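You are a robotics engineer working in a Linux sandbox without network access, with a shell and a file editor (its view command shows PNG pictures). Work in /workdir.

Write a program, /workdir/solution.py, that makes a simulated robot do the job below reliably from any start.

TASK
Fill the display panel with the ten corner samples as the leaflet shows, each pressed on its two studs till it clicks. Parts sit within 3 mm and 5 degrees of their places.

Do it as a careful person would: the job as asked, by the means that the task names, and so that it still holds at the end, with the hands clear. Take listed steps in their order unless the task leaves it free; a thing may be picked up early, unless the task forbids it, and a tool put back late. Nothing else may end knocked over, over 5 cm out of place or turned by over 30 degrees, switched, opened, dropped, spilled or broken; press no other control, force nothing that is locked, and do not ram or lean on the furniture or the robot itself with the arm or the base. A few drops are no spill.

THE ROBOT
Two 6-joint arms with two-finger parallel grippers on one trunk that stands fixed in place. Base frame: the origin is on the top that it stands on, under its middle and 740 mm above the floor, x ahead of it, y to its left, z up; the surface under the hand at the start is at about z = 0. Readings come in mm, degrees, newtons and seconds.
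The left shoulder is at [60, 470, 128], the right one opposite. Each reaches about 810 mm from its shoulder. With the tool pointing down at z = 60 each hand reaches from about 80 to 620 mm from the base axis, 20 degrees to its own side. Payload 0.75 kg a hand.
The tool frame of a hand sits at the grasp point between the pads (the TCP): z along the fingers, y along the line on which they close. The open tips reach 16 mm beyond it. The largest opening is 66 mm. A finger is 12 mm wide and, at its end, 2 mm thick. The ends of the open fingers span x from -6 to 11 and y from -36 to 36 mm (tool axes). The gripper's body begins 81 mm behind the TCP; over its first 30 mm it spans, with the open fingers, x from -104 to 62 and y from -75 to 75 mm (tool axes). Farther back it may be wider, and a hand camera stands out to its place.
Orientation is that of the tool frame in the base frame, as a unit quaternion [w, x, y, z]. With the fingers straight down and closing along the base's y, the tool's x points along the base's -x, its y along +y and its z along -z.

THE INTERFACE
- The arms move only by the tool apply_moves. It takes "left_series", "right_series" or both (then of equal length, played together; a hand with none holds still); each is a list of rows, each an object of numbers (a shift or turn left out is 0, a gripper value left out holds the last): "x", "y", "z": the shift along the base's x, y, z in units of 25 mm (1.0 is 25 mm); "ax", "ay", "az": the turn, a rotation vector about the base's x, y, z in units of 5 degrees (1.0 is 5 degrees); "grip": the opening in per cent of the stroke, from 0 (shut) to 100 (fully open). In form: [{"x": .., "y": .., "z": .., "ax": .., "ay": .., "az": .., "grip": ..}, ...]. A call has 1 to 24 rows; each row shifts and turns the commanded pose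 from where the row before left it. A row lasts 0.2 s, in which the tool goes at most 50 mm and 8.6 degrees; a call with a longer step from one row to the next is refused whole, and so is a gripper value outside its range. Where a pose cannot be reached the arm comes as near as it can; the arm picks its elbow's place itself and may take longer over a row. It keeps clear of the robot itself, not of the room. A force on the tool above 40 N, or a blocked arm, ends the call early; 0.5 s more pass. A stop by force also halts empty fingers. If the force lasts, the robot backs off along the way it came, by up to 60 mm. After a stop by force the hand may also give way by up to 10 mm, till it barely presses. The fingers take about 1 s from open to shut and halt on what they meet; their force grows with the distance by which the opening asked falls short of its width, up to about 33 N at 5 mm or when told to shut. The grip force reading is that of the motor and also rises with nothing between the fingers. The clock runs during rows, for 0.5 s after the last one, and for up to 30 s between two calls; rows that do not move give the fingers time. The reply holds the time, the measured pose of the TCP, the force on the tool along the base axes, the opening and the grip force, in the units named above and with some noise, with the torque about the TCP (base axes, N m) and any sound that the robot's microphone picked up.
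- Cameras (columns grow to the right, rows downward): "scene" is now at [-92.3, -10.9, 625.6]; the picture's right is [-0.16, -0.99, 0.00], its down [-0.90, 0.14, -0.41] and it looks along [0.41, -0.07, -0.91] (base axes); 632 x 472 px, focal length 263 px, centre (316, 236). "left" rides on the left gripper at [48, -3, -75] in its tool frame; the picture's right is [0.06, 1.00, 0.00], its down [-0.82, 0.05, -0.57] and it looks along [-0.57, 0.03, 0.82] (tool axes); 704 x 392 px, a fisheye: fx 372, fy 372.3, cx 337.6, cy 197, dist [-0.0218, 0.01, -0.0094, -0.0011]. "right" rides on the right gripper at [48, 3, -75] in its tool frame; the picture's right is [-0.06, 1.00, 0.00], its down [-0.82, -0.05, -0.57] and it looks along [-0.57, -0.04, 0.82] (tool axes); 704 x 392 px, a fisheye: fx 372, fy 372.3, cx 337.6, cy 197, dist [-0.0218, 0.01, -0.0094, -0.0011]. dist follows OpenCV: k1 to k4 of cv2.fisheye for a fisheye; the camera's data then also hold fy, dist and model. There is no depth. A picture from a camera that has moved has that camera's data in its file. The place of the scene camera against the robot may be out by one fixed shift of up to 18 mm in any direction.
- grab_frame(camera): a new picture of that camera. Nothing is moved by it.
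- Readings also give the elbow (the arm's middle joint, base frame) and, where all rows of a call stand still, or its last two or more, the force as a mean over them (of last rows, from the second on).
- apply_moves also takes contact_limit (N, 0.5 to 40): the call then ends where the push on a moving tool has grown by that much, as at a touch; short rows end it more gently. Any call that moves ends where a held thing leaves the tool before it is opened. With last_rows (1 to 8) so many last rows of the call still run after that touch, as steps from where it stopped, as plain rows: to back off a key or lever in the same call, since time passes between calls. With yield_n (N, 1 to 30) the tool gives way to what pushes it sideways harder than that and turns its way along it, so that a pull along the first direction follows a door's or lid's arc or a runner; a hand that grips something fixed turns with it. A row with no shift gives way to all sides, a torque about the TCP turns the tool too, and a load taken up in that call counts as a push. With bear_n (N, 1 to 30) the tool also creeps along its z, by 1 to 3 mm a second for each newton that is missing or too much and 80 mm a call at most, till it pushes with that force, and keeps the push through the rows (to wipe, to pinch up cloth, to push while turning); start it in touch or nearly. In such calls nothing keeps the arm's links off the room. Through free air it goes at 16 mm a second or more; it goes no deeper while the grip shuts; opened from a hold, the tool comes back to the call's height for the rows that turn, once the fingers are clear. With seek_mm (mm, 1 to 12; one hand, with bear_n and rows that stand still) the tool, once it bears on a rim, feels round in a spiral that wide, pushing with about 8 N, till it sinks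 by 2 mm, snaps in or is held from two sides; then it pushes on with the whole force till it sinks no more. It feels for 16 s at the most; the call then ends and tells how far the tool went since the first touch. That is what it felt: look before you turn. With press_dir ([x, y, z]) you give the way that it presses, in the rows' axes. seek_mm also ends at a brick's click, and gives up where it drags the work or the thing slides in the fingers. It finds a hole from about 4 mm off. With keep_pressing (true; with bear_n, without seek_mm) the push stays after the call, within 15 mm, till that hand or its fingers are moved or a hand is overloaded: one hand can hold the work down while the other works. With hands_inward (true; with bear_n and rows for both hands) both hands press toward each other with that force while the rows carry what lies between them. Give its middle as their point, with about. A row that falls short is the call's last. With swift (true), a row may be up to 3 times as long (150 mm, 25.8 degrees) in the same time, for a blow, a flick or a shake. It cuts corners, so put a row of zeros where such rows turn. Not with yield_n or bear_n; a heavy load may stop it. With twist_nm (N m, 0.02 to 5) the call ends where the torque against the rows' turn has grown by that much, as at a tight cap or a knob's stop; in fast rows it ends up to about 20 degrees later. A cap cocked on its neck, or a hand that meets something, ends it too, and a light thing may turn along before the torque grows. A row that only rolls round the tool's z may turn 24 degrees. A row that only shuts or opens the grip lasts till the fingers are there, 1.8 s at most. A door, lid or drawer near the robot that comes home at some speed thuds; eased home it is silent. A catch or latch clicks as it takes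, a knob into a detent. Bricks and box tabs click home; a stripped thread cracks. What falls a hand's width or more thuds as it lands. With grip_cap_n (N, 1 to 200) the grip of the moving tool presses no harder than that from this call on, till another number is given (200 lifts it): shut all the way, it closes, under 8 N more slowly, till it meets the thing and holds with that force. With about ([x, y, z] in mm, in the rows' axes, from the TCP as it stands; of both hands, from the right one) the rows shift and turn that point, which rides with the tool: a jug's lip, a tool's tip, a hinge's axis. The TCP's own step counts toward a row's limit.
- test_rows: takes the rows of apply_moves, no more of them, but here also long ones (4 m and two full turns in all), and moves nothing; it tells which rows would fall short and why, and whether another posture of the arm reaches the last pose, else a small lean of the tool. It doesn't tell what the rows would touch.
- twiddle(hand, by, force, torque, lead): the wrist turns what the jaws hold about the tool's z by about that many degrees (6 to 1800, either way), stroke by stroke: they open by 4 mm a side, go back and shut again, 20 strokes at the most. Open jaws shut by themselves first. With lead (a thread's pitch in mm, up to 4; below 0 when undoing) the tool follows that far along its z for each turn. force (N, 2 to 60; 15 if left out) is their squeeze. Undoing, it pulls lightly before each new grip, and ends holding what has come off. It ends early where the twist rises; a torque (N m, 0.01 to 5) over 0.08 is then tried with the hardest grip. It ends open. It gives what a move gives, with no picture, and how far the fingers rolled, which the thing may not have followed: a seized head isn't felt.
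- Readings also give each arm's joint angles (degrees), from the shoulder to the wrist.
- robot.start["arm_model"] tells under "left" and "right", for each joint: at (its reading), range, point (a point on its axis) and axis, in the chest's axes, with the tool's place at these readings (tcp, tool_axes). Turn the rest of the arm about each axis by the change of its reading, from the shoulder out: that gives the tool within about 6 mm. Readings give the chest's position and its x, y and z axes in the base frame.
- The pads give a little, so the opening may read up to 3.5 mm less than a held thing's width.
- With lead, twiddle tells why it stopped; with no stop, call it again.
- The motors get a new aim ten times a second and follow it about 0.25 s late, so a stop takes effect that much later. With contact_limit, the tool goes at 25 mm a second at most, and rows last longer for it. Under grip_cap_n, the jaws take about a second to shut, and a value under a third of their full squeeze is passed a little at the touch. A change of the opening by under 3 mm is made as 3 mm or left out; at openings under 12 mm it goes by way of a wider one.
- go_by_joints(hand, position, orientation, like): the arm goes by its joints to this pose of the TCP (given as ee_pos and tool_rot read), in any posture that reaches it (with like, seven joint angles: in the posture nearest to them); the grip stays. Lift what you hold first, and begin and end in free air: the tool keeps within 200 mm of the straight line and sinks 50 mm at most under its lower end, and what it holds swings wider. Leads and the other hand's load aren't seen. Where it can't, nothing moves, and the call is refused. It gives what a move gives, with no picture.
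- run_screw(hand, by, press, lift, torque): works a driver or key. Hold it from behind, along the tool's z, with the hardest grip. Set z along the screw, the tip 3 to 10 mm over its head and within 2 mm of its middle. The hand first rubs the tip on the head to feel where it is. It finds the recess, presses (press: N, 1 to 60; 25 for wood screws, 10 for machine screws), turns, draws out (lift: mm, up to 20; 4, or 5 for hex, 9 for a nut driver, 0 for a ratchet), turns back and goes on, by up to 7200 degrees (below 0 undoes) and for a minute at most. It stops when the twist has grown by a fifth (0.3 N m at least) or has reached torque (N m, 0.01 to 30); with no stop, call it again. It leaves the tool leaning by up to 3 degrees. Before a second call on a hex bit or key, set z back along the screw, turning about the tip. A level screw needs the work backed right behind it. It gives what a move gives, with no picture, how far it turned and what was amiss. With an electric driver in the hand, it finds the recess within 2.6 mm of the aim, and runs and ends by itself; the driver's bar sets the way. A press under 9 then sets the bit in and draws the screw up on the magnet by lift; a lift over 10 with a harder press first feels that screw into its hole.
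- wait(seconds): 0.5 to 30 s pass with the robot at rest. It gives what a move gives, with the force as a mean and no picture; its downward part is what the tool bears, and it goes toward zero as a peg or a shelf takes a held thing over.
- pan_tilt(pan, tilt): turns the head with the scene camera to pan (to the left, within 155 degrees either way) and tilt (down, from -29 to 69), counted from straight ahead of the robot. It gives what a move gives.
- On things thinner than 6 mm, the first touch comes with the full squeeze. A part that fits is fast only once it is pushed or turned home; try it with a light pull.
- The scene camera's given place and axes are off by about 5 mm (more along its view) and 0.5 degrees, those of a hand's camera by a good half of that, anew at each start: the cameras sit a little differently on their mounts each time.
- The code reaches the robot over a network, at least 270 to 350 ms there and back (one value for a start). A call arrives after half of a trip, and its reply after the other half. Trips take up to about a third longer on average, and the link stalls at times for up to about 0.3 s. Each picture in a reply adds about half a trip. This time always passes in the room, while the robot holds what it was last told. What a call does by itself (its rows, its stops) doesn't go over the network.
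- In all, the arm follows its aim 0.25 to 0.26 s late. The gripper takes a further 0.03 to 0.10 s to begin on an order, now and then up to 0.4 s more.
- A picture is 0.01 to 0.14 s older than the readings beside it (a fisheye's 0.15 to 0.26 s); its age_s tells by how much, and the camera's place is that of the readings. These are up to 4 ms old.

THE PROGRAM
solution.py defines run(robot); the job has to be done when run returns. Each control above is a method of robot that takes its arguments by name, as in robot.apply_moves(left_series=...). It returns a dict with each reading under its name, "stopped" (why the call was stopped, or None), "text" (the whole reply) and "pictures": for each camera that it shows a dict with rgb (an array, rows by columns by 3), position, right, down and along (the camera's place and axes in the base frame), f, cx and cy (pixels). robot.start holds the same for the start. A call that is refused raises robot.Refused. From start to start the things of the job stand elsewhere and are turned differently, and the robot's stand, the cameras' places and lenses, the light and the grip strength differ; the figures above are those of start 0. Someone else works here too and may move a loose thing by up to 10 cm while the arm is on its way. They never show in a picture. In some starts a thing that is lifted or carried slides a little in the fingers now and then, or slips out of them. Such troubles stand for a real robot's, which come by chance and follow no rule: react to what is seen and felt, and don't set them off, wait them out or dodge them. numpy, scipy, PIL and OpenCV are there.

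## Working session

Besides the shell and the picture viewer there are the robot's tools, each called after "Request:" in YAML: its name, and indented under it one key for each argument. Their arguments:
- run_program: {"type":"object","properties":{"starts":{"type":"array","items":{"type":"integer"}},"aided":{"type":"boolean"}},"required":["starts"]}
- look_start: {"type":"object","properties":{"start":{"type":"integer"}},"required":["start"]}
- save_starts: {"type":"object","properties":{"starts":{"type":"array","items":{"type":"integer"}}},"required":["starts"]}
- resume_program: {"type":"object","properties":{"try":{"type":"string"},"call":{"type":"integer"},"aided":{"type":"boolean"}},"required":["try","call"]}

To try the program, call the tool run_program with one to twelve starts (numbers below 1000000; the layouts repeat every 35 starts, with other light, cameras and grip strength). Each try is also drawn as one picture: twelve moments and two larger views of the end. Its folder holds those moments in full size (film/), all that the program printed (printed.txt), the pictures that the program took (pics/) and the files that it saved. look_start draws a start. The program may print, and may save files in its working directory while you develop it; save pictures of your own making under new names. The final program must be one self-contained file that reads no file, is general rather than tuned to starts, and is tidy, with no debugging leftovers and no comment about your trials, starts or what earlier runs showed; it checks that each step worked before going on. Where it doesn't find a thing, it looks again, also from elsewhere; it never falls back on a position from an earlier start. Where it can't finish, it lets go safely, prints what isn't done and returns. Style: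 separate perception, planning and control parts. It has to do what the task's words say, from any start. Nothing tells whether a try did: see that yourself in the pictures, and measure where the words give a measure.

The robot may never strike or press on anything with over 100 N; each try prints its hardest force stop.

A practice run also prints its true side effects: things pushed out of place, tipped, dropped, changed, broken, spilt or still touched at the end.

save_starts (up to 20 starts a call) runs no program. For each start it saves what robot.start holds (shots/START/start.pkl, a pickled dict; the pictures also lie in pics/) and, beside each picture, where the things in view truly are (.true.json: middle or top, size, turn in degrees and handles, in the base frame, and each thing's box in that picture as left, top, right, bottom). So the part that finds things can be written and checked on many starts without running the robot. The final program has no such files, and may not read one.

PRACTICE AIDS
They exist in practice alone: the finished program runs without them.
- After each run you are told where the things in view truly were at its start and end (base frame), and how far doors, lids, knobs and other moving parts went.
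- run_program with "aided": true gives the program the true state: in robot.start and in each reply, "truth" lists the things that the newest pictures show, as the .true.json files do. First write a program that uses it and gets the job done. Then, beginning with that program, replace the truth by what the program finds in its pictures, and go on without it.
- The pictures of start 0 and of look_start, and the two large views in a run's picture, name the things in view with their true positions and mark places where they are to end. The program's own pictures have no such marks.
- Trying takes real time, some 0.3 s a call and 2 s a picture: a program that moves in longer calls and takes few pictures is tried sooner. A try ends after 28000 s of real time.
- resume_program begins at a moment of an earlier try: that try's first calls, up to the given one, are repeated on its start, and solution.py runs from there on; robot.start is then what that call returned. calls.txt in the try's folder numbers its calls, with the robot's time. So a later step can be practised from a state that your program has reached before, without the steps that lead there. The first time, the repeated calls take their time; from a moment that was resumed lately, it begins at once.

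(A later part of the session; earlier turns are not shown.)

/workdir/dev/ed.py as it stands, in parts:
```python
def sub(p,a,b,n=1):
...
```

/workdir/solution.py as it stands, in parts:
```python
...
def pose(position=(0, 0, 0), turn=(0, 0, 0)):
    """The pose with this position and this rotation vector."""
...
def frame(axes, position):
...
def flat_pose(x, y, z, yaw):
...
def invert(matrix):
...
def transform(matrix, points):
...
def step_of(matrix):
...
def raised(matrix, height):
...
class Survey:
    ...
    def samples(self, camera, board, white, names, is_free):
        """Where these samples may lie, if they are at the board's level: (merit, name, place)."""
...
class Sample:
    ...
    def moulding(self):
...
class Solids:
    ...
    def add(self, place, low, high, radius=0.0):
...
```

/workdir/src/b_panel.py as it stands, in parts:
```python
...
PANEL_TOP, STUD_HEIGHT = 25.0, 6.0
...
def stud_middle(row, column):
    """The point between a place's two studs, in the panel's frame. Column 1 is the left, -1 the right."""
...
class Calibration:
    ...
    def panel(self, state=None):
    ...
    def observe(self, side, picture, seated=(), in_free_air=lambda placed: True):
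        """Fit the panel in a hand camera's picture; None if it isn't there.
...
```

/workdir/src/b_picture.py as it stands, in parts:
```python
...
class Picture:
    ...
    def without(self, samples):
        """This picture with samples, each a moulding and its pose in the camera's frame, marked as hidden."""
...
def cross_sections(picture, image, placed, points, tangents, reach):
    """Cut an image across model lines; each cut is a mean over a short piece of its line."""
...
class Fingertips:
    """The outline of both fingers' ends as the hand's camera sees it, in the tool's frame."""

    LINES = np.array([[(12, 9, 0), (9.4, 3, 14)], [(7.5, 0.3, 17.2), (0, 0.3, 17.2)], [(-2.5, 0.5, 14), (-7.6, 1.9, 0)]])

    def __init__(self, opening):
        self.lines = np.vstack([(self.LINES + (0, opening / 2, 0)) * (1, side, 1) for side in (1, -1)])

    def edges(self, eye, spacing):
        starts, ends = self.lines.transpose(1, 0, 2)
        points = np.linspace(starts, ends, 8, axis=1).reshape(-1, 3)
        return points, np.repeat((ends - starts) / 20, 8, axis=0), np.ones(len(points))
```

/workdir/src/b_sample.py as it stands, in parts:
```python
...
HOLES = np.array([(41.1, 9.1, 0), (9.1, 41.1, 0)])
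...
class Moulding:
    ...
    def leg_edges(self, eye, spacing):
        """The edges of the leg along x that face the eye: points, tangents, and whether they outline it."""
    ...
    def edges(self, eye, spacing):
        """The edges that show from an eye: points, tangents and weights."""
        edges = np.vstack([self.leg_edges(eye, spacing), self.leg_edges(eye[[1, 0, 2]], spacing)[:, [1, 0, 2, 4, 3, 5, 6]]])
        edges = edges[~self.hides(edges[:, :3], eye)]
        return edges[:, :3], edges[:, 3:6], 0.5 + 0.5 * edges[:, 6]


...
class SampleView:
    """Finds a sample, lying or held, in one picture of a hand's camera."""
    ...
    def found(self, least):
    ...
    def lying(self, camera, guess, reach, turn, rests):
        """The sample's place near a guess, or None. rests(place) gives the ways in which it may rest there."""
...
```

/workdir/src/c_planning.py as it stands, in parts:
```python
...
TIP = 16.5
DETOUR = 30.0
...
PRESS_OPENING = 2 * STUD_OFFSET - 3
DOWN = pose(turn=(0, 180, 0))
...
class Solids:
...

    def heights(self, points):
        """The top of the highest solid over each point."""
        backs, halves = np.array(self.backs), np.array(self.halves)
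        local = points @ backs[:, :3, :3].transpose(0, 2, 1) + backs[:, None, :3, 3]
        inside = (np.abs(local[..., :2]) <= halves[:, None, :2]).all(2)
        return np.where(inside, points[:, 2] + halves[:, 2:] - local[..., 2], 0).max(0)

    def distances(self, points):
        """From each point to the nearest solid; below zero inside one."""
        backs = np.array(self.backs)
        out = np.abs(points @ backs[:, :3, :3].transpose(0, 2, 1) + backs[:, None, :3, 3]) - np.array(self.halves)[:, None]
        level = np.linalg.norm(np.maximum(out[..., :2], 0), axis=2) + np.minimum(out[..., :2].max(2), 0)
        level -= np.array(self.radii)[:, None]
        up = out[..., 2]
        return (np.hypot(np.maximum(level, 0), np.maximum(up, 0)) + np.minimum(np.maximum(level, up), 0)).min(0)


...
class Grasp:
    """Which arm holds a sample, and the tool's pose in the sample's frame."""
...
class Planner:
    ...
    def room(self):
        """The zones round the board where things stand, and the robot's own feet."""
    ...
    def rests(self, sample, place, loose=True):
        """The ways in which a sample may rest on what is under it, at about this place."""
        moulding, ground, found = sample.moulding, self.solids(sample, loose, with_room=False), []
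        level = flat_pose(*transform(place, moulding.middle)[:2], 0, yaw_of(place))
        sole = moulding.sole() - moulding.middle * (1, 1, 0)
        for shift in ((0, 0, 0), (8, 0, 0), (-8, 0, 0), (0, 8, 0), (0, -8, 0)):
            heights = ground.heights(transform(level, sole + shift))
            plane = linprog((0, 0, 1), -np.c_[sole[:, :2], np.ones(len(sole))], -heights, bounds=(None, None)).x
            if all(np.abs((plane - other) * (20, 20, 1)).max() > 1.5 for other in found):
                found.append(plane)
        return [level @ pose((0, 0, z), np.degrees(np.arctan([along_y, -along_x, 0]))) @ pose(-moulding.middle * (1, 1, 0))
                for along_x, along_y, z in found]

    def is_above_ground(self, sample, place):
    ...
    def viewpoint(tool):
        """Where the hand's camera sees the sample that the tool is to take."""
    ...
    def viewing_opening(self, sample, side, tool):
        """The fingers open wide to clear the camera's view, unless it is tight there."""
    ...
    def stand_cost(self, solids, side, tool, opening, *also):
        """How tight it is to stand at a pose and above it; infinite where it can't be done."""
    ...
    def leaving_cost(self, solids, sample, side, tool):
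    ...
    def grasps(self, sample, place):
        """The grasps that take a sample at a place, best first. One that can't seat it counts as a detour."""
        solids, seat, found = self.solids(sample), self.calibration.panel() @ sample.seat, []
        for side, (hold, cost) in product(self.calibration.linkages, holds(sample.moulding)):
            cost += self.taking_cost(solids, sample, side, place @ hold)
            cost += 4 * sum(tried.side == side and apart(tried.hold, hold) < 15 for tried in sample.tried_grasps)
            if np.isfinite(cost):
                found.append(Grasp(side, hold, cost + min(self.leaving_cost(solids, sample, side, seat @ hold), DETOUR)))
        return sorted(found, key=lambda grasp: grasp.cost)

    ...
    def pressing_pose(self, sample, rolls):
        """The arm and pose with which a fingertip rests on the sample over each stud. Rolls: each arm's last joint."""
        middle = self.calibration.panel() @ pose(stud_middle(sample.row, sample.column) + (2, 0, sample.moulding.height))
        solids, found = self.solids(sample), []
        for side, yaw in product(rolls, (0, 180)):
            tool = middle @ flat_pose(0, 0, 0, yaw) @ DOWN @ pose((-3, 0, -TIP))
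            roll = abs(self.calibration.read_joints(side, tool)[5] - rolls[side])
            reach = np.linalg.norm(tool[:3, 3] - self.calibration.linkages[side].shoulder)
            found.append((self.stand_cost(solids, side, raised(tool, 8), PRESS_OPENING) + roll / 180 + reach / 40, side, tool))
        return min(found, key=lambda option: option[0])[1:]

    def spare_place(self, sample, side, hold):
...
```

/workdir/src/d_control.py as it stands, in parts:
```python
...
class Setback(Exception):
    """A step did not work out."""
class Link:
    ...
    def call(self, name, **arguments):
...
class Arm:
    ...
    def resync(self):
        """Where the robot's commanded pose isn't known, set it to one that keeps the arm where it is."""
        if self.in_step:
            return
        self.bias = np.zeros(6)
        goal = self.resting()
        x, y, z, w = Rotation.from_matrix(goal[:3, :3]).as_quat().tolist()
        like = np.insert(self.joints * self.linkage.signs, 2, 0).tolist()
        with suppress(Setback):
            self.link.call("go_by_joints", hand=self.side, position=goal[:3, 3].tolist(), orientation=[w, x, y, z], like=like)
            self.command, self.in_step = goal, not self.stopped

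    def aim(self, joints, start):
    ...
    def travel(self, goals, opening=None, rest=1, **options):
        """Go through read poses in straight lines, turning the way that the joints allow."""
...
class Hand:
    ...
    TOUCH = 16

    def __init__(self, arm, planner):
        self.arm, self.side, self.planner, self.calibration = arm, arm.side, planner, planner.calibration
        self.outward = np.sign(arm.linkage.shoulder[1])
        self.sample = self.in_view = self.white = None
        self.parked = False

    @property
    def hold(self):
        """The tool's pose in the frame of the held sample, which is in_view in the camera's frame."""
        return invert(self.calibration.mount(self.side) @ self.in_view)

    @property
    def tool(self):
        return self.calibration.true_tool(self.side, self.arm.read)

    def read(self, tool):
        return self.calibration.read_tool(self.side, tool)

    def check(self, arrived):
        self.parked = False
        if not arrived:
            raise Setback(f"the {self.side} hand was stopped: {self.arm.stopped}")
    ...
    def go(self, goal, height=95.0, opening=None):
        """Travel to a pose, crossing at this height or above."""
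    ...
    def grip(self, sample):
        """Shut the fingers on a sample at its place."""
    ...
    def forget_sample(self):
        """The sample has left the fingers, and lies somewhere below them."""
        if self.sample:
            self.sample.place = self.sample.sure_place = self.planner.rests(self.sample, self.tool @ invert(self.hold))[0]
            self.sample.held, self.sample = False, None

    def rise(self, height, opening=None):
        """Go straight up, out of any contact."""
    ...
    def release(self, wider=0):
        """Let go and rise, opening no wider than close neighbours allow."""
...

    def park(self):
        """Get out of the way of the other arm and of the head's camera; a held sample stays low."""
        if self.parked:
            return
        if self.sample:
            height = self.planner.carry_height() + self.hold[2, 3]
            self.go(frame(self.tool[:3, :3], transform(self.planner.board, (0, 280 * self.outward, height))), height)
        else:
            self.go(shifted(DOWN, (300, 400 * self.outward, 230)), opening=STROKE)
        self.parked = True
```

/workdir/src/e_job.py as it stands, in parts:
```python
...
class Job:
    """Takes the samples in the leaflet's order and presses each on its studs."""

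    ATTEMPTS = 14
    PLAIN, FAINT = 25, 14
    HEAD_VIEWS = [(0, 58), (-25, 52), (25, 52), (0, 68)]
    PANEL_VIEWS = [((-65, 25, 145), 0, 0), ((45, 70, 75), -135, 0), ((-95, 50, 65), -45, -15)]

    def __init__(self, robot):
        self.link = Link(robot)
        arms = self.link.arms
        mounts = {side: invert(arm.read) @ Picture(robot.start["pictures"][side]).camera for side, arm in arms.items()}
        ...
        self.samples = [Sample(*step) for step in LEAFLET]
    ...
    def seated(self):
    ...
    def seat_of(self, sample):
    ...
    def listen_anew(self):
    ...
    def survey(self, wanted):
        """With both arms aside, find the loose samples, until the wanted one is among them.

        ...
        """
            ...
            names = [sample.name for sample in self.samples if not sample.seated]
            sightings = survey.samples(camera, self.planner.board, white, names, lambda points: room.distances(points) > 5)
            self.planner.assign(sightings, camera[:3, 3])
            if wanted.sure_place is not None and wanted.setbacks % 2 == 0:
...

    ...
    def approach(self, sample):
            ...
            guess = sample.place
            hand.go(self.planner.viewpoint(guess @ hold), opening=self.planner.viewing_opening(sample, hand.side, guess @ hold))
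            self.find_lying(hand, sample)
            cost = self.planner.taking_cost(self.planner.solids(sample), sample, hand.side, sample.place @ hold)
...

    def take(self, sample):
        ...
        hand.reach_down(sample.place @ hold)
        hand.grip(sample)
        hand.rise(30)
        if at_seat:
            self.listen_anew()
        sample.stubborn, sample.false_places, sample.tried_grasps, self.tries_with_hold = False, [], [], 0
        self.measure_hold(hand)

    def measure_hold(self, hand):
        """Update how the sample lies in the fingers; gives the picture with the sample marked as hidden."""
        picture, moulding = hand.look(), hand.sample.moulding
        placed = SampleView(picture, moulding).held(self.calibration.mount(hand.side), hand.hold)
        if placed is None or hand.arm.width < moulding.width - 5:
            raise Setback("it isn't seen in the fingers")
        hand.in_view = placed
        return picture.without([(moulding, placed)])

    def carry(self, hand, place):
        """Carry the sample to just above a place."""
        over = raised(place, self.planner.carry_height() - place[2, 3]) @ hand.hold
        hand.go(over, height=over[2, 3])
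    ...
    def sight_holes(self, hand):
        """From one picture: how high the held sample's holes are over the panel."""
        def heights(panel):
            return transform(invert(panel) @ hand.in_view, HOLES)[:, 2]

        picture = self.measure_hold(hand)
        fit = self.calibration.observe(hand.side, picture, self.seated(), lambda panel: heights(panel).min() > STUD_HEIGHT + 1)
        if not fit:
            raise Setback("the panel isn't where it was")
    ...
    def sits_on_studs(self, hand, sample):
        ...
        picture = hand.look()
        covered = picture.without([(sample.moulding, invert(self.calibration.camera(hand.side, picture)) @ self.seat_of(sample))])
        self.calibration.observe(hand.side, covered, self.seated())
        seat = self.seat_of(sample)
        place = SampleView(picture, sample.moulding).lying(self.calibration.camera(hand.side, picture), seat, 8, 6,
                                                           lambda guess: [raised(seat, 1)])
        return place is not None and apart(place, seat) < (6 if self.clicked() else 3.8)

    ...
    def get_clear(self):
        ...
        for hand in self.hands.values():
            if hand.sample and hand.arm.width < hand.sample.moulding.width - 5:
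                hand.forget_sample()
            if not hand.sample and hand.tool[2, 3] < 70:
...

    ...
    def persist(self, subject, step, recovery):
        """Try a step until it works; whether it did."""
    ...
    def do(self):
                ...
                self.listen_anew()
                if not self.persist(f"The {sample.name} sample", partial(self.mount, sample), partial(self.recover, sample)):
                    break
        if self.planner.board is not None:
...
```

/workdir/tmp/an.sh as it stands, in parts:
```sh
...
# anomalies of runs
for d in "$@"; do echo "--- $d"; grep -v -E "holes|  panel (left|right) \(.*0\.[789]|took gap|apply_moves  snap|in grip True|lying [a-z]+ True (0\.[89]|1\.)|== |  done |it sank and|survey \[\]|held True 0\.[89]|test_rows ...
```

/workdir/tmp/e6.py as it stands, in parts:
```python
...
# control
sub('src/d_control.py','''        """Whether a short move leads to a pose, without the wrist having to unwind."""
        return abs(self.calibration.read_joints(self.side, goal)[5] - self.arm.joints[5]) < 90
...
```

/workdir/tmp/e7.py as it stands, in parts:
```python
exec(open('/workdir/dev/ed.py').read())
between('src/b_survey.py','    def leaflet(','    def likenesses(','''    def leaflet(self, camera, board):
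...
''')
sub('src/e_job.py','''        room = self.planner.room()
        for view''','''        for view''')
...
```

```bash
cd /workdir; cat src/b_panel.py src/b_survey.py; cat dev/build.py dev/ed.py
```

```text
# ======================================================================
# Perception: the panel
# ======================================================================

PANEL_HALF = np.array([152.5, 135.0])
PANEL_FACE_HALF = np.array([146.7, 129.5])
PANEL_TOP, STUD_HEIGHT = 25.0, 6.0
ROW_PITCH, COLUMN_OFFSET, FIRST_STUDS, STUD_OFFSET, MARK_AHEAD = 50.0, 64.0, 91.9, 22.63, 37.4


def stud_middle(row, column):
    """The point between a place's two studs, in the panel's frame. Column 1 is the left, -1 the right."""
    return np.array([FIRST_STUDS - ROW_PITCH * row, COLUMN_OFFSET * column, 0.0])


def panel_pattern():
    """Points and tangents of the printed chevrons and of the face's border, and the studs."""
    middles = [stud_middle(row, column) for row in range(5) for column in (1, -1)]
    arms = unit(np.array([[-1.0, 1, 0], [-1, -1, 0]]))
    marks = np.array([(middle + (MARK_AHEAD, 0, 0) + way * arm, 1.5 * arm)
                      for middle in middles for arm in arms for way in np.linspace(4, 70, 12)])
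    studs = np.array([middle + (0, side * STUD_OFFSET, 1.9) for middle in middles for side in (1, -1)])
    border = []
    for (x, y), s, t in product((PANEL_FACE_HALF, PANEL_HALF), (1, -1), span(0.96, 0.08)):
        border += [((t * x, s * y, 0), (2, 0, 0))] + [((s * x, t * y, 0), (0, 2, 0))] * bool(s < 0 or abs(t) > 0.65)
    return marks, studs, np.array(border, float)


MARKS, STUDS, BORDER = panel_pattern()


class SeatedSamples:
    """The edges that the samples on the panel show to an eye, in the panel's frame."""

    def __init__(self, seated, eye):
        points, tangents, weights = np.zeros((0, 3)), np.zeros((0, 3)), np.zeros(0)
        for moulding, seat in seated:
            own, along, sure = moulding.edges(transform(invert(seat), eye), 5.0)
            own, shown = transform(seat, own), sure > 0
            for other, place in seated:
                if other is not moulding:
                    shown &= ~other.hides(transform(invert(place), own), transform(invert(place), eye))
            points, weights = np.r_[points, own[shown]], np.r_[weights, sure[shown]]
            tangents = np.r_[tangents, along[shown] @ seat[:3, :3].T]
        self.points, self.tangents, self.weights = points, tangents, weights

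    def edges(self, eye, spacing):
        return self.points, self.tangents, self.weights


class PanelView:
    """Finds the panel in one picture, near an expected pose, by its pattern and the samples seated on it."""

    def __init__(self, picture, expected, seated=()):
        self.whole, self.expected = picture, expected
        self.samples = SeatedSamples(seated, invert(expected)[:3, 3])
        self.picture = picture = picture.without([(moulding, expected @ seat) for moulding, seat in seated])
        around = np.log(cv2.medianBlur(picture.rgb, 9).astype(np.float32).mean(2) + 10)
        self.ridges = np.maximum(around - picture.tone.mean(2), 0)
        around = np.log(cv2.medianBlur(picture.rgb, 31).astype(np.float32) + 10)
        brass = ((picture.tone - around) @ np.float32([1, 0, -1]) > 0.22) & (picture.clear > 0)
        brass = ndimage.binary_fill_holes(cv2.morphologyEx(brass.astype(np.uint8), cv2.MORPH_CLOSE, np.ones((3, 3))))
        _, _, stats, middles = cv2.connectedComponentsWithStats(brass.astype(np.uint8))
        width, height, area = stats[:, 2:5].T
        round_ones = (area > 12) & (area < 600) & (area > 0.55 * width * height)
        whole = look_up(cv2.erode(picture.clear, np.ones((15, 15))), middles) > 0.99
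        self.blobs = middles[round_ones & whole & (np.maximum(width, height) < 2.2 * np.minimum(width, height))]

    def visible(self, placed, points):
        return self.picture.shows(transform(placed, points))

    def face_colour(self):
        points = transform(self.expected, grid(span(140, 7), span(125, 7), [0]))
        return np.median(self.picture.colours(points[self.picture.shows(points)]), 0)

    def match(self, placed, reach):
        picture = self.picture
        points, tangents = MARKS[self.visible(placed, MARKS[:, 0])].transpose(1, 0, 2)
        pixels, normals, offsets, cuts = cross_sections(picture, self.ridges * picture.clear, placed, points, tangents, reach)
        offset, height = nearest_peaks(cuts, offsets, 0.045)
        matches = Matches(points, pixels + normals * offset[:, None], normals, 1.0 * (height > 0))
        points, tangents = BORDER[self.visible(placed, BORDER[:, 0])].transpose(1, 0, 2)
        border = match_edges(picture, placed, points, tangents, reach)
        border.weights *= 0.3
        matches += border
        shown = self.whole.shows(transform(placed, self.samples.points))
        outlines = match_edges(picture, placed, self.samples.points[shown], self.samples.tangents[shown], reach)
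        outlines.weights *= 0.4 * self.samples.weights[shown]
        matches += outlines
        studs = STUDS[self.visible(placed, STUDS)]
        if len(studs) and len(self.blobs):
            gaps = np.linalg.norm(picture.project(transform(placed, studs))[:, None] - self.blobs, axis=2)
            for axis in np.eye(2):
                matches += Matches(studs, self.blobs[gaps.argmin(1)], np.tile(axis, (len(studs), 1)),
                                   0.5 * (gaps.min(1) < reach + 1))
        return matches

    def search(self, reach, turn, count):
        """The poses, within a reach and a turn of the expected one, at which the panel fits best."""
        picture, placed = self.picture, self.expected
        step, scale = 1.5 if reach < 12 else 2.0, picture.focal[0] / np.linalg.norm(placed[:3, 3])
        blur = max(0.8 * step * scale, 0.8)
        lines = cv2.GaussianBlur(np.minimum(self.ridges, 0.12) * picture.clear, (0, 0), blur)
        edges = EdgeView(self.whole, spacing=5.0, shrink=1 + (blur > 2), blur=blur)
        studs = np.zeros_like(lines)
        for blob in self.blobs.round().astype(int).tolist():
            cv2.circle(studs, blob, int(2 * scale + 1), 0.15, -1)
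        shifts, found = grid(span(reach, step), span(reach, step), span(min(reach / 3, 10), 5)), []
        moves = shifts @ placed[:3, :3].T
        for yaw in span(turn, 0.75 * step):
            turned, scores = placed @ flat_pose(0, 0, 0, yaw), 0
            for image, pattern in ((lines, MARKS[1::3, 0]), (studs, STUDS)):
                points = transform(turned, pattern) + moves[:, None]
                scores += look_up(image, picture.project(points.astype(np.float32))).sum(1)
            if len(self.samples.points):
                scores += 0.03 * self.samples.weights.sum() * edges.scores(self.samples, turned, moves)
            found += [(scores[index], placed @ flat_pose(*shifts[index], yaw)) for index in np.argsort(-scores)[:30]]
        best = []
        for _, start in sorted(found, key=lambda pair: -pair[0]):
            if all(np.linalg.norm((start - other)[:3, 3]) > 2.5 * step for other in best):
                best.append(start)
        return best[:count]

    def fit(self, covariance):
        """The panel's pose in the camera's frame, searched as widely as it is uncertain."""
        def best(starts):
            return max((fit_pose(self.picture, self.match, start, self.expected, 4 * covariance, (10, 8, 5, 3, 2.5))
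                        for start in starts), key=lambda fit: fit.support * fit.count)

        spread = np.sqrt(np.diag(covariance))
        reach, turn = min(3 * spread[:2].max(), 50), min(3 * spread[5], 9)
        if reach < ROW_PITCH / 2:
            return best([self.expected] + self.search(reach, turn, 2))
        fit = best(self.search(reach, turn, 8))
        # The pattern repeats from row to row; only the panel's ends tell the rows apart.
        return best([fit.placed @ pose((rows * ROW_PITCH, 0, 0)) for rows in (0, -1, 1)])


class Calibration:
    """A Kalman filter over the errors of both arms and the panel's place, fed with panel pictures.

    An arm's errors are joint offsets, joint flex under its own weight, a small part that changes
    from posture to posture, and the camera's seat on the hand.
    """

    OFFSET, FLEX, WANDER, SEAT = slice(0, 6), slice(6, 12), slice(12, 18), slice(18, 24)
    SPREAD = np.r_[[2.0] * 6, [1.0] * 6, [0.04] * 6, 2, 2, 4, [0.35] * 3]
    BLOCK = {"left": slice(0, 24), "right": slice(24, 48)}
    PANEL = slice(48, 51)

    def __init__(self, linkages, mounts):
        self.linkages, self.mounts = linkages, mounts
        self.state = np.zeros(51)
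        self.covariance = np.diag(np.r_[self.SPREAD, self.SPREAD, 1, 1, 1] ** 2)
        self.last_joints = {side: np.zeros(6) for side in linkages}

    def joint_errors(self, side, joints, state=None):
        own = (self.state if state is None else state)[self.BLOCK[side]]
        return own[self.OFFSET] + own[self.FLEX] * self.linkages[side].loads(joints) + own[self.WANDER]

    def true_tool(self, side, read, state=None):
        joints = self.linkages[side].joints(read)
        return self.linkages[side].tool(joints + self.joint_errors(side, joints, state))

    def read_joints(self, side, tool):
        """The joint readings at which the tool truly has this pose."""
        true = self.linkages[side].joints(tool)
        joints = true - self.joint_errors(side, true)
        joints = true - self.joint_errors(side, joints)
        joints[5] = (joints[5] + 180) % 360 - 180
        return joints

    def read_tool(self, side, tool):
        return self.linkages[side].tool(self.read_joints(side, tool))

    def mount(self, side, state=None):
        """The camera's pose in the tool's frame."""
        own = (self.state if state is None else state)[self.BLOCK[side]]
        return self.mounts[side] @ step_pose(own[self.SEAT])

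    def camera(self, side, picture, state=None):
        """The true pose of the hand camera that took a picture."""
        read = picture.camera @ invert(self.mounts[side])
        return self.true_tool(side, read, state) @ self.mount(side, state)

    def panel(self, state=None):
        x, y, yaw = (self.state if state is None else state)[self.PANEL]
        return flat_pose(x, y, PANEL_TOP, yaw)

    def place_panel(self, place, shift, turn):
        """Start afresh about the panel: it is at this pose, give or take a shift and a turn."""
        self.state[self.PANEL] = *place[:2, 3], yaw_of(place)
        self.covariance[self.PANEL] = self.covariance[:, self.PANEL] = 0
        self.doubt_panel(shift, turn)

    def doubt_panel(self, shift, turn):
        self.covariance[self.PANEL, self.PANEL] += np.diag([shift, shift, turn]) ** 2

    def forget_posture(self, side, joints):
        """What was learnt in one posture fades with the way that the joints have gone since."""
        kept = np.exp(-np.linalg.norm(joints - self.last_joints[side]) / 30)
        own = np.arange(51)[self.BLOCK[side]][self.WANDER]
        self.state[own] *= kept
        self.covariance[own] *= kept
        self.covariance[:, own] *= kept
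        self.covariance[own, own] += (1 - kept ** 2) * self.SPREAD[self.WANDER] ** 2
        self.last_joints[side] = joints

    def slopes(self, predicted, placed, state):
        """How a pose that the state predicts changes with the state, in steps from this pose."""
        return jacobian(lambda values: step_of(invert(placed) @ predicted(values)), state)

    def update(self, predicted, placed, noise):
        """Take in a pose that was measured with this noise; predicted(state) is the same pose by the state."""
        state = self.state
        for _ in range(3):
            slopes = self.slopes(predicted, placed, state)
            gain = self.covariance @ slopes.T @ np.linalg.inv(slopes @ self.covariance @ slopes.T + noise)
            state = self.state - gain @ (step_of(invert(placed) @ predicted(state)) + slopes @ (self.state - state))
        kept = np.eye(51) - gain @ slopes
        self.state, self.covariance = state, kept @ self.covariance @ kept.T + gain @ noise @ gain.T

    def observe_fingers(self, side, picture, opening):
        """Learn the camera's seat on the hand from where the open fingertips show."""
        def predicted(state):
            return invert(self.mount(side, state))

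        view, tips = EdgeView(picture, spacing=1.0, shrink=2, blur=2.6), Fingertips(opening)
        (_, start), = view.search(tips, [predicted(self.state)], grid(span(7, 1), span(7, 1), span(13, 1.5)))
        fit = view.fit(tips, start, spread_about(invert(start), (3, 3, 3, 0.1, 0.1, 0.3)), (5, 3, 2))
        if fit.support > 0.8:
            self.update(predicted, fit.placed, np.diag([0.5, 0.5, 0.8, 90, 90, 90]) ** 2)

    def observe(self, side, picture, seated=(), in_free_air=lambda placed: True):
        """Fit the panel in a hand camera's picture; None if it isn't there.

        A hand that touches something is bent out of its pose, so only pictures in free air are learnt from.
        """
        def predicted(state):
            return invert(self.camera(side, picture, state)) @ self.panel(state)

        self.forget_posture(side, self.linkages[side].joints(picture.camera @ invert(self.mounts[side])))
        expected = predicted(self.state)
        slopes = self.slopes(predicted, expected, self.state)
        doubt = slopes @ self.covariance @ slopes.T
        slack = doubt + np.diag([2.0, 2.0, 1.5, 0.15, 0.15, 0.5]) ** 2
        fit = PanelView(picture, expected, seated).fit(slack)
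        noise = np.linalg.inv(fit.information + 1e-4 * np.eye(6))
        surprise = step_of(invert(expected) @ fit.placed)
        if fit.count < 12 or fit.support < 0.5 or surprise @ np.linalg.solve(slack + 4 * noise, surprise) > 36:
            return None
        if in_free_air(fit.placed):
            if surprise @ np.linalg.solve(doubt + 4 * noise, surprise) > 25:
                self.doubt_panel(2, 0.4)
            self.update(predicted, fit.placed, noise)
        return fit


# ======================================================================
# Perception: the table, from the head's camera
# ======================================================================

BOARD_HALF, BOARD_TOP = np.array([165.0, 430.0]), 9.0
LEAFLET_HALF, LEAFLET_LEAN = np.array([148.5, 210.0]), 27.0
CELL, CORNER_MIDDLE = 3.0, 26.0


class Survey:
    """Finds the panel, the board and the loose samples in a picture of the head's camera."""

    def __init__(self, picture):
        self.picture = picture
        self.edges = EdgeView(picture, spacing=5.0, shrink=1, blur=1.3)

    def search(self, model, camera, place, reach, turn, count=1):
        """A model's best poses in the camera's frame, within a reach and a turn of a level place."""
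        back = invert(camera)
        poses = [back @ place @ flat_pose(0, 0, 0, yaw) for yaw in span(turn, 2.5)]
        shifts = grid(span(reach, 7), span(reach, 7), [0]) @ back[:3, :3].T
        return [placed for _, placed in self.edges.search(model, poses, shifts, count)]

    def panel(self, camera, seated=()):
        """The panel's pose in the camera's frame, or None."""
        spread = np.diag([4, 4, 6, 0.2, 0.2, 1]) ** 2
        starts = self.search(Slab(PANEL_HALF, 5.7), camera, flat_pose(360, 0, PANEL_TOP, 0), 160, 30, 2)
        fit = max((PanelView(self.picture, start, seated).fit(spread) for start in starts), key=lambda fit: fit.support)
        return fit.placed if fit.support > 0.5 else None

    def board(self, camera, panel):
        """The board's pose, looked for round the panel that lies on it."""
        start, = self.search(Slab(BOARD_HALF, 8), camera, raised(panel, BOARD_TOP - PANEL_TOP), 110, 30)
        fit = self.edges.fit(Slab(BOARD_HALF, 8), start, np.diag([6, 6, 0.1, 0.01, 0.01, 2]) ** 2, (4, 2))
        found = camera @ fit.placed
        return flat_pose(*found[:2, 3], BOARD_TOP, yaw_of(found))

    def leaflet(self, camera, board):
        """Where along the board the leaflet, which leans back behind it, has its middle; or None."""
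        back = invert(camera) @ board
        leaning = pose(turn=(0, LEAFLET_LEAN - 90, 0)) @ pose((LEAFLET_HALF[0], 0, 0))
        poses = [back @ flat_pose(BOARD_HALF[0] + 35, 0, -BOARD_TOP, yaw) @ leaning for yaw in span(4, 1)]
        shifts = grid(span(30, 3), span(150, 3), [0]) @ back[:3, :3].T
        (score, placed), = self.edges.search(Slab(LEAFLET_HALF, 0), poses, shifts)
        return (invert(back) @ placed)[1, 3] if score > 0.44 else None

    def likenesses(self, points, white, names):
        """For a map of points: how much more each is like a sample than like the ground round it."""
        colours = (self.picture.colours(points) - white).astype(np.float32)
        scale = np.float32([60, 120, 120])
        ground = (cv2.medianBlur(np.clip(colours * scale + 128, 0, 255).astype(np.uint8), 31) - np.float32(128)) / scale
        other = 0.08 + 4 * np.exp(-(((colours - ground) / np.float32([0.1, 0.025, 0.035])) ** 2).sum(2) / 2)
        for name in names:
            like = np.exp(-MOULDINGS[name].unlikeness(colours) ** 2 / 2)
            yield name, (like / (like + other)).astype(np.float32)

    @staticmethod
    def corner_peaks(likeness, free, count):
        """The cells and yaws at which a map looks most like two legs with nothing alike round them."""
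        inside = np.array([(10, 10), (30, 10), (48, 10), (66, 10), (10, 30), (10, 48), (10, 66)])
        around = np.array([(45, -18), (-18, 45), (42, 42), (70, 38), (38, 70), (95, 10), (10, 95)])
        pad, (rows, columns) = 30, likeness.shape
        padded, yaws, scores = np.pad(cv2.GaussianBlur(likeness, (0, 0), 1.3), pad), np.arange(0, 360, 15), []
        for yaw in yaws:
            offsets = (np.r_[inside, around] - CORNER_MIDDLE) @ flat_pose(0, 0, 0, -yaw)[:2, :2] / CELL + pad
            values = np.array([padded[a:a + rows, b:b + columns] for a, b in np.round(offsets).astype(int)])
            legs, ring = values[:len(inside)], values[len(inside):]
            scores.append(0.7 * (legs.mean(0) - ring.mean(0)) + 0.3 * (legs.min(0) - ring.max(0)))
        best, turn = np.max(scores, 0) * free, np.argmax(scores, 0)
        cells = np.argwhere((best == ndimage.maximum_filter(best, 7)) & (best > max(0.06, 0.3 * best.max())))
        cells = cells[np.argsort(-best[tuple(cells.T)])[:count]]
        return [(best[tuple(cell)], tuple(cell), yaws[turn[tuple(cell)]]) for cell in cells]

    def samples(self, camera, board, white, names, is_free):
        """Where these samples may lie, if they are at the board's level: (merit, name, place)."""
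        back = invert(camera)
        xs, ys = np.arange(-390, 390, CELL), span(600, CELL)
        cells = grid(xs, ys, [9]).reshape(len(xs), len(ys), 3)
        free = is_free(transform(board, cells).reshape(-1, 3)).reshape(cells.shape[:2])
        shifts, found = grid(span(12, 2), span(12, 2), [0]) @ back[:3, :3].T, []
        for name, likeness in self.likenesses(transform(back @ board, cells), white, names):
            moulding = MOULDINGS[name]
            for shape, cell, yaw in self.corner_peaks(likeness, free, 12):
                place = board @ flat_pose(*cells[cell][:2], 0, yaw) @ pose((-CORNER_MIDDLE, -CORNER_MIDDLE, 0))
                poses = [back @ moulding.turned(place, (0, 0, turn)) for turn in span(12, 6)]
                (edges, placed), = self.edges.search(moulding, poses, shifts)
                colour = np.median(self.picture.colours(transform(placed, moulding.face_points())), 0) - white
                found.append((edges + 0.3 * shape - 0.03 * moulding.unlikeness(colour), name, camera @ placed))
        return found
"""python dev/build.py [dev]: join the parts into solution.py (with 'dev': plus the logging harness)."""
import sys
ORDER=['a_geometry','b_picture','b_sample','b_panel','b_survey','c_planning','d_control','e_job']
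s=''.join(open(f'/workdir/src/{n}.py').read() for n in ORDER)
if sys.argv[1:]: s+='\n\n'+open('/workdir/dev/harness.py').read()+''.join('\n'+open(f).read() for f in sys.argv[2:])
open('/workdir/solution.py','w').write(s); compile(s,'solution.py','exec'); print(len(s.splitlines()),'lines')
def sub(p,a,b,n=1):
    p='/workdir/'+p; s=open(p).read(); assert a in s,(p,a[:70]); open(p,'w').write(s.replace(a,b) if n==0 else s.replace(a,b,n))
def between(p,a,b,new):
    p='/workdir/'+p; s=open(p).read(); i=s.index(a); j=s.index(b,i) if b else len(s); open(p,'w').write(s[:i]+new+s[j:])
```

```bash
cd /workdir; grep -h SETBACK runs/02[4-9]_start*/trace.txt runs/030_start*/trace.txt | sed -E 's/^ *[0-9]+ +[0-9]+ //; s/(left|right)/X/g; s/row [0-9]+/row/' | cut -c1-110 | sort | uniq -c | sort -rn; grep -B3 -A3 "isn't seen" runs/02[4-9]_start*/trace.txt runs/030_start*/trace.txt | cut -c6-170 | head -50
```

```text
    156 SETBACK in mount the X hand was stopped: let go
     67 SETBACK in take it isn't where it was seen
     40 SETBACK in choose_grasp no grasp reaches it
     11 SETBACK in take the fingers missed it
     11 SETBACK in survey it is not in sight
     10 SETBACK in mount the X hand was stopped: stopped in row (X hand): the held thing X the tool; the commanded pos
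      5 SETBACK in recover the X hand was stopped: the pose is out of reach
      3 SETBACK in take the X hand was stopped: stopped in row (X hand): the force on the tool changed by as much as w
      2 SETBACK in take the fingers don't get down beside it
      2 SETBACK in take it has gone from under the hand
      2 SETBACK in put_down the X hand was stopped: stopped in row (X hand): the held thing X the tool; the commanded 
      1 SETBACK in take no grasp suits it
      1 SETBACK in take it isn't seen in the fingers
      1 SETBACK in mount the X hand was stopped: the pose is out of reach
      1 SETBACK in mount it has come off its studs
      1 SETBACK in mount it doesn't go on its studs
026_start25/trace.txt-273   524   lying pink True 0.87 146 moved [ 7.6 -0.7  1.8  0.4  0.4  0.1] z,tilt [10.8  0.5] ([244.0, 312.0, 18.0], -15.0, 0, [9.0, 26.0])
026_start25/trace.txt-278   532    ! apply_moves stopped in row 3 (left hand): the held thing left the tool; the commanded pose is now the measured one  
026_start25/trace.txt-279   532   held True 0.74 60 slid [ -9.2  -2.1  20.7  -0.2 -13.6  -1. ]
026_start25/trace.txt:279   532 SETBACK in take it isn't seen in the fingers
026_start25/trace.txt-285   544 survey [] [351.7 -12.6   0.3]
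026_start25/trace.txt-286   544 == pink left at [ 236.5  312.9   17.5 -149.8    0. ] hold [35.9  9.  22.3] lean 10 flipped False
026_start25/trace.txt-288   552   lying pink True 0.87 146 moved [ 8.  -0.7  1.8  0.6  0.2  0.9] z,tilt [10.8  0.7] ([235.0, 311.0, 18.0], -14.0, 0, [9.0, 26.0])
```

```bash
cd /workdir; cat > tmp/e1.py <<'E'
exec(open('/workdir/dev/ed.py').read())
sub('src/e_job.py','''        hand.grip(sample)
        hand.rise(30)
        if at_seat:
            self.listen_anew()
        sample.stubborn, sample.false_places, sample.tried_grasps, self.tries_with_hold = False, [], [], 0
        self.measure_hold(hand)
''','''        hand.grip(sample)
        tool, hold = hand.tool, hand.hold
        hand.rise(30)
        if at_seat:
            self.listen_anew()
        sample.stubborn, sample.false_places, self.tries_with_hold = False, [], 0
        self.check_lift(hand, tool, hold)
        sample.tried_grasps = []

    def check_lift(self, hand, tool, hold):
        """A sample that has swung since the tool gripped it would drag or fall, so it is put back."""
        try:
            self.measure_hold(hand)
            if abs(step_of(invert(hold) @ hand.hold)[4]) > self.SWING:
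                raise Setback("it has swung in the fingers")
        except Setback:
            hand.put_back(tool)
            raise
''')
sub('src/e_job.py','''    PLAIN, FAINT = 25, 14
''','''    PLAIN, FAINT = 25, 14
    SWING = 8
''')
sub('src/e_job.py','if placed is None or hand.arm.width < moulding.width - 5:','if placed is None or not hand.grips:')
sub('src/e_job.py','''            if hand.sample and hand.arm.width < hand.sample.moulding.width - 5:
                hand.forget_sample()''','''            if not hand.grips:
                hand.forget_sample()''')
sub('src/d_control.py','''    @property
    def tool(self):
        return self.calibration.true_tool''','''    @property
    def grips(self):
        """Whether the opening says that the sample is still between the fingers."""
        return self.sample is not None and self.arm.width > self.sample.moulding.width - 5

    @property
    def tool(self):
        return self.calibration.true_tool''')
sub('src/d_control.py','''    def park(self):''','''    def put_back(self, tool):
        """Lower a badly held sample till the tool is about where it took it, and let go."""
        if self.grips:
            self.arm.travel([self.read(raised(tool, 6))], pace=10, contact_limit=self.TOUCH)
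        self.release(wider=4)

    def park(self):''')
E
python tmp/e1.py; python dev/build.py; awk 'length>120{print FILENAME":"FNR": "length}' src/*.py; cat > tmp/unused.py <<'E'
import ast,re,collections
s=open('/workdir/solution.py').read(); t=ast.parse(s)
words=collections.Counter(re.findall(r'[A-Za-z_]\w*',s))
names=set()
for n in ast.walk(t):
    if isinstance(n,(ast.FunctionDef,ast.ClassDef)): names.add(n.name)
    if isinstance(n,ast.alias): names.add((n.asname or n.name).split('.')[-1])
    if isinstance(n,ast.Name) and isinstance(n.ctx,ast.Store): names.add(n.id)
    if isinstance(n,ast.Attribute) and isinstance(n.ctx,ast.Store): names.add(n.attr)
    if isinstance(n,ast.arg): names.add(n.arg)
print('once',[n for n in names if words[n]<2])
for f in ast.walk(t):
    if isinstance(f,ast.FunctionDef):
        loads={n.id for n in ast.walk(f) if isinstance(n,ast.Name) and isinstance(n.ctx,ast.Load)}
        st={n.id for n in ast.walk(f) if isinstance(n,ast.Name) and isinstance(n.ctx,ast.Store)}|{a.arg for a in f.args.args}
        u=st-loads-{'_','self'}
        if u: print(f.name,f.lineno,u)
attr_l={n.attr for n in ast.walk(t) if isinstance(n,ast.Attribute) and isinstance(n.ctx,ast.Load)}
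print('attrs',{n.attr for n in ast.walk(t) if isinstance(n,ast.Attribute) and isinstance(n.ctx,ast.Store)}-attr_l)
E
python tmp/unused.py
```

```text
2061 lines
src/b_panel.py:81: 126
src/b_picture.py:228: 121
src/b_sample.py:107: 124
src/c_planning.py:74: 123
src/c_planning.py:176: 123
src/c_planning.py:276: 121
src/c_planning.py:285: 121
src/c_planning.py:291: 127
src/d_control.py:117: 126
src/d_control.py:286: 122
src/e_job.py:122: 123
src/e_job.py:179: 128
src/e_job.py:251: 127
src/e_job.py:288: 130
src/e_job.py:386: 125
once ['run', '__add__']
edges 386 {'eye'}
edges 402 {'spacing', 'eye'}
edges 700 {'spacing', 'eye'}
attrs set()
```

```bash
cd /workdir; cat > tmp/e2.py <<'E'
exec(open('/workdir/dev/ed.py').read())
sub('src/b_panel.py','''        pixels, normals, offsets, cuts = cross_sections(picture, self.ridges * picture.clear, placed, points, tangents, reach)
''','''        ridges = self.ridges * picture.clear
        pixels, normals, offsets, cuts = cross_sections(picture, ridges, placed, points, tangents, reach)
''')
sub('src/b_picture.py','''    LINES = np.array([[(12, 9, 0), (9.4, 3, 14)], [(7.5, 0.3, 17.2), (0, 0.3, 17.2)], [(-2.5, 0.5, 14), (-7.6, 1.9, 0)]])
''','''    LINES = np.array([[(12, 9, 0), (9.4, 3, 14)],
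                      [(7.5, 0.3, 17.2), (0, 0.3, 17.2)],
                      [(-2.5, 0.5, 14), (-7.6, 1.9, 0)]])
''')
sub('src/b_sample.py','''        edges = np.vstack([self.leg_edges(eye, spacing), self.leg_edges(eye[[1, 0, 2]], spacing)[:, [1, 0, 2, 4, 3, 5, 6]]])
''','''        other_leg = self.leg_edges(eye[[1, 0, 2]], spacing)[:, [1, 0, 2, 4, 3, 5, 6]]
        edges = np.vstack([self.leg_edges(eye, spacing), other_leg])
''')
sub('src/c_planning.py','''    def heights(self, points):
        """The top of the highest solid over each point."""
        backs, halves = np.array(self.backs), np.array(self.halves)
        local = points @ backs[:, :3, :3].transpose(0, 2, 1) + backs[:, None, :3, 3]
''','''    def localised(self, points):
        """The points in each solid's own frame."""
        backs = np.array(self.backs)
        return points @ backs[:, :3, :3].transpose(0, 2, 1) + backs[:, None, :3, 3]

    def heights(self, points):
        """The top of the highest solid over each point."""
        local, halves = self.localised(points), np.array(self.halves)
''')
sub('src/c_planning.py','''        backs = np.array(self.backs)
        out = np.abs(points @ backs[:, :3, :3].transpose(0, 2, 1) + backs[:, None, :3, 3]) - np.array(self.halves)[:, None]
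''','''        out = np.abs(self.localised(points)) - np.array(self.halves)[:, None]
''')
sub('src/c_planning.py','''        return [level @ pose((0, 0, z), np.degrees(np.arctan([along_y, -along_x, 0]))) @ pose(-moulding.middle * (1, 1, 0))
                for along_x, along_y, z in found]
''','''        corner = pose(-moulding.middle * (1, 1, 0))
        return [level @ pose((0, 0, z), np.degrees(np.arctan([along_y, -along_x, 0]))) @ corner
                for along_x, along_y, z in found]
''')
sub('src/c_planning.py','''                found.append(Grasp(side, hold, cost + min(self.leaving_cost(solids, sample, side, seat @ hold), DETOUR)))
''','''                cost += min(self.leaving_cost(solids, sample, side, seat @ hold), DETOUR)
                found.append(Grasp(side, hold, cost))
''')
sub('src/c_planning.py','''        """The arm and pose with which a fingertip rests on the sample over each stud. Rolls: each arm's last joint."""
        middle = self.calibration.panel() @ pose(stud_middle(sample.row, sample.column) + (2, 0, sample.moulding.height))
''','''        """The arm and pose with which a fingertip rests on the sample over each stud. Rolls: each arm's last joint."""
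        middle = stud_middle(sample.row, sample.column) + (2, 0, sample.moulding.height)
''')
sub('src/c_planning.py','''            tool = middle @ flat_pose(0, 0, 0, yaw) @ DOWN @ pose((-3, 0, -TIP))
''','''            tool = self.calibration.panel() @ flat_pose(*middle, yaw) @ DOWN @ pose((-3, 0, -TIP))
''')
sub('src/c_planning.py','''            found.append((self.stand_cost(solids, side, raised(tool, 8), PRESS_OPENING) + roll / 180 + reach / 40, side, tool))
        return min(found, key=lambda option: option[0])[1:]
''','''            cost = self.stand_cost(solids, side, raised(tool, 8), PRESS_OPENING) + roll / 180 + reach / 40
            found.append((cost, side, tool))
        return min(found, key=itemgetter(0))[1:]
''')
sub('src/d_control.py','''            self.link.call("go_by_joints", hand=self.side, position=goal[:3, 3].tolist(), orientation=[w, x, y, z], like=like)
''','''            self.link.call("go_by_joints", hand=self.side, position=goal[:3, 3].tolist(), orientation=[w, x, y, z],
                           like=like)
''')
sub('src/d_control.py','''            self.sample.place = self.sample.sure_place = self.planner.rests(self.sample, self.tool @ invert(self.hold))[0]
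''','''            below = self.planner.rests(self.sample, self.tool @ invert(self.hold))[0]
            self.sample.place = self.sample.sure_place = below
''')
sub('src/e_job.py','''            sightings = survey.samples(camera, self.planner.board, white, names, lambda points: room.distances(points) > 5)
''','''            sightings = survey.samples(camera, self.planner.board, white, names, lambda at: room.distances(at) > 5)
''')
sub('src/e_job.py','''            hand.go(self.planner.viewpoint(guess @ hold), opening=self.planner.viewing_opening(sample, hand.side, guess @ hold))
''','''            opening = self.planner.viewing_opening(sample, hand.side, guess @ hold)
            hand.go(self.planner.viewpoint(guess @ hold), opening=opening)
''')
sub('src/e_job.py','''        def heights(panel):
            return transform(invert(panel) @ hand.in_view, HOLES)[:, 2]

        picture = self.measure_hold(hand)
        fit = self.calibration.observe(hand.side, picture, self.seated(), lambda panel: heights(panel).min() > STUD_HEIGHT + 1)
''','''        def in_free_air(panel):
            return transform(invert(panel) @ hand.in_view, HOLES)[:, 2].min() > STUD_HEIGHT + 1

        picture = self.measure_hold(hand)
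        fit = self.calibration.observe(hand.side, picture, self.seated(), in_free_air)
''')
sub('src/e_job.py','''        covered = picture.without([(sample.moulding, invert(self.calibration.camera(hand.side, picture)) @ self.seat_of(sample))])
        self.calibration.observe(hand.side, covered, self.seated())
        seat = self.seat_of(sample)
        place = SampleView(picture, sample.moulding).lying(self.calibration.camera(hand.side, picture), seat, 8, 6,
                                                           lambda guess: [raised(seat, 1)])
''','''        expected = invert(self.calibration.camera(hand.side, picture)) @ self.seat_of(sample)
        self.calibration.observe(hand.side, picture.without([(sample.moulding, expected)]), self.seated())
        camera, seat = self.calibration.camera(hand.side, picture), self.seat_of(sample)
        place = SampleView(picture, sample.moulding).lying(camera, seat, 8, 6, lambda guess: [raised(seat, 1)])
''')
sub('src/e_job.py','''                if not self.persist(f"The {sample.name} sample", partial(self.mount, sample), partial(self.recover, sample)):
''','''                step, recovery = partial(self.mount, sample), partial(self.recover, sample)
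                if not self.persist(f"The {sample.name} sample", step, recovery):
''')
E
python tmp/e2.py; python dev/build.py; awk 'length>120{print FILENAME":"FNR": "length}' src/*.py; python tmp/unused.py; mkdir -p keep/src_031; cp src/*.py keep/src_031/; grep -n -iE "trial|start [0-9]|run [0-9]|debug|todo|earlier" solution.py
```

```text
2074 lines
once ['__add__', 'run']
edges 386 {'eye'}
edges 404 {'eye', 'spacing'}
edges 703 {'eye', 'spacing'}
attrs set()
```

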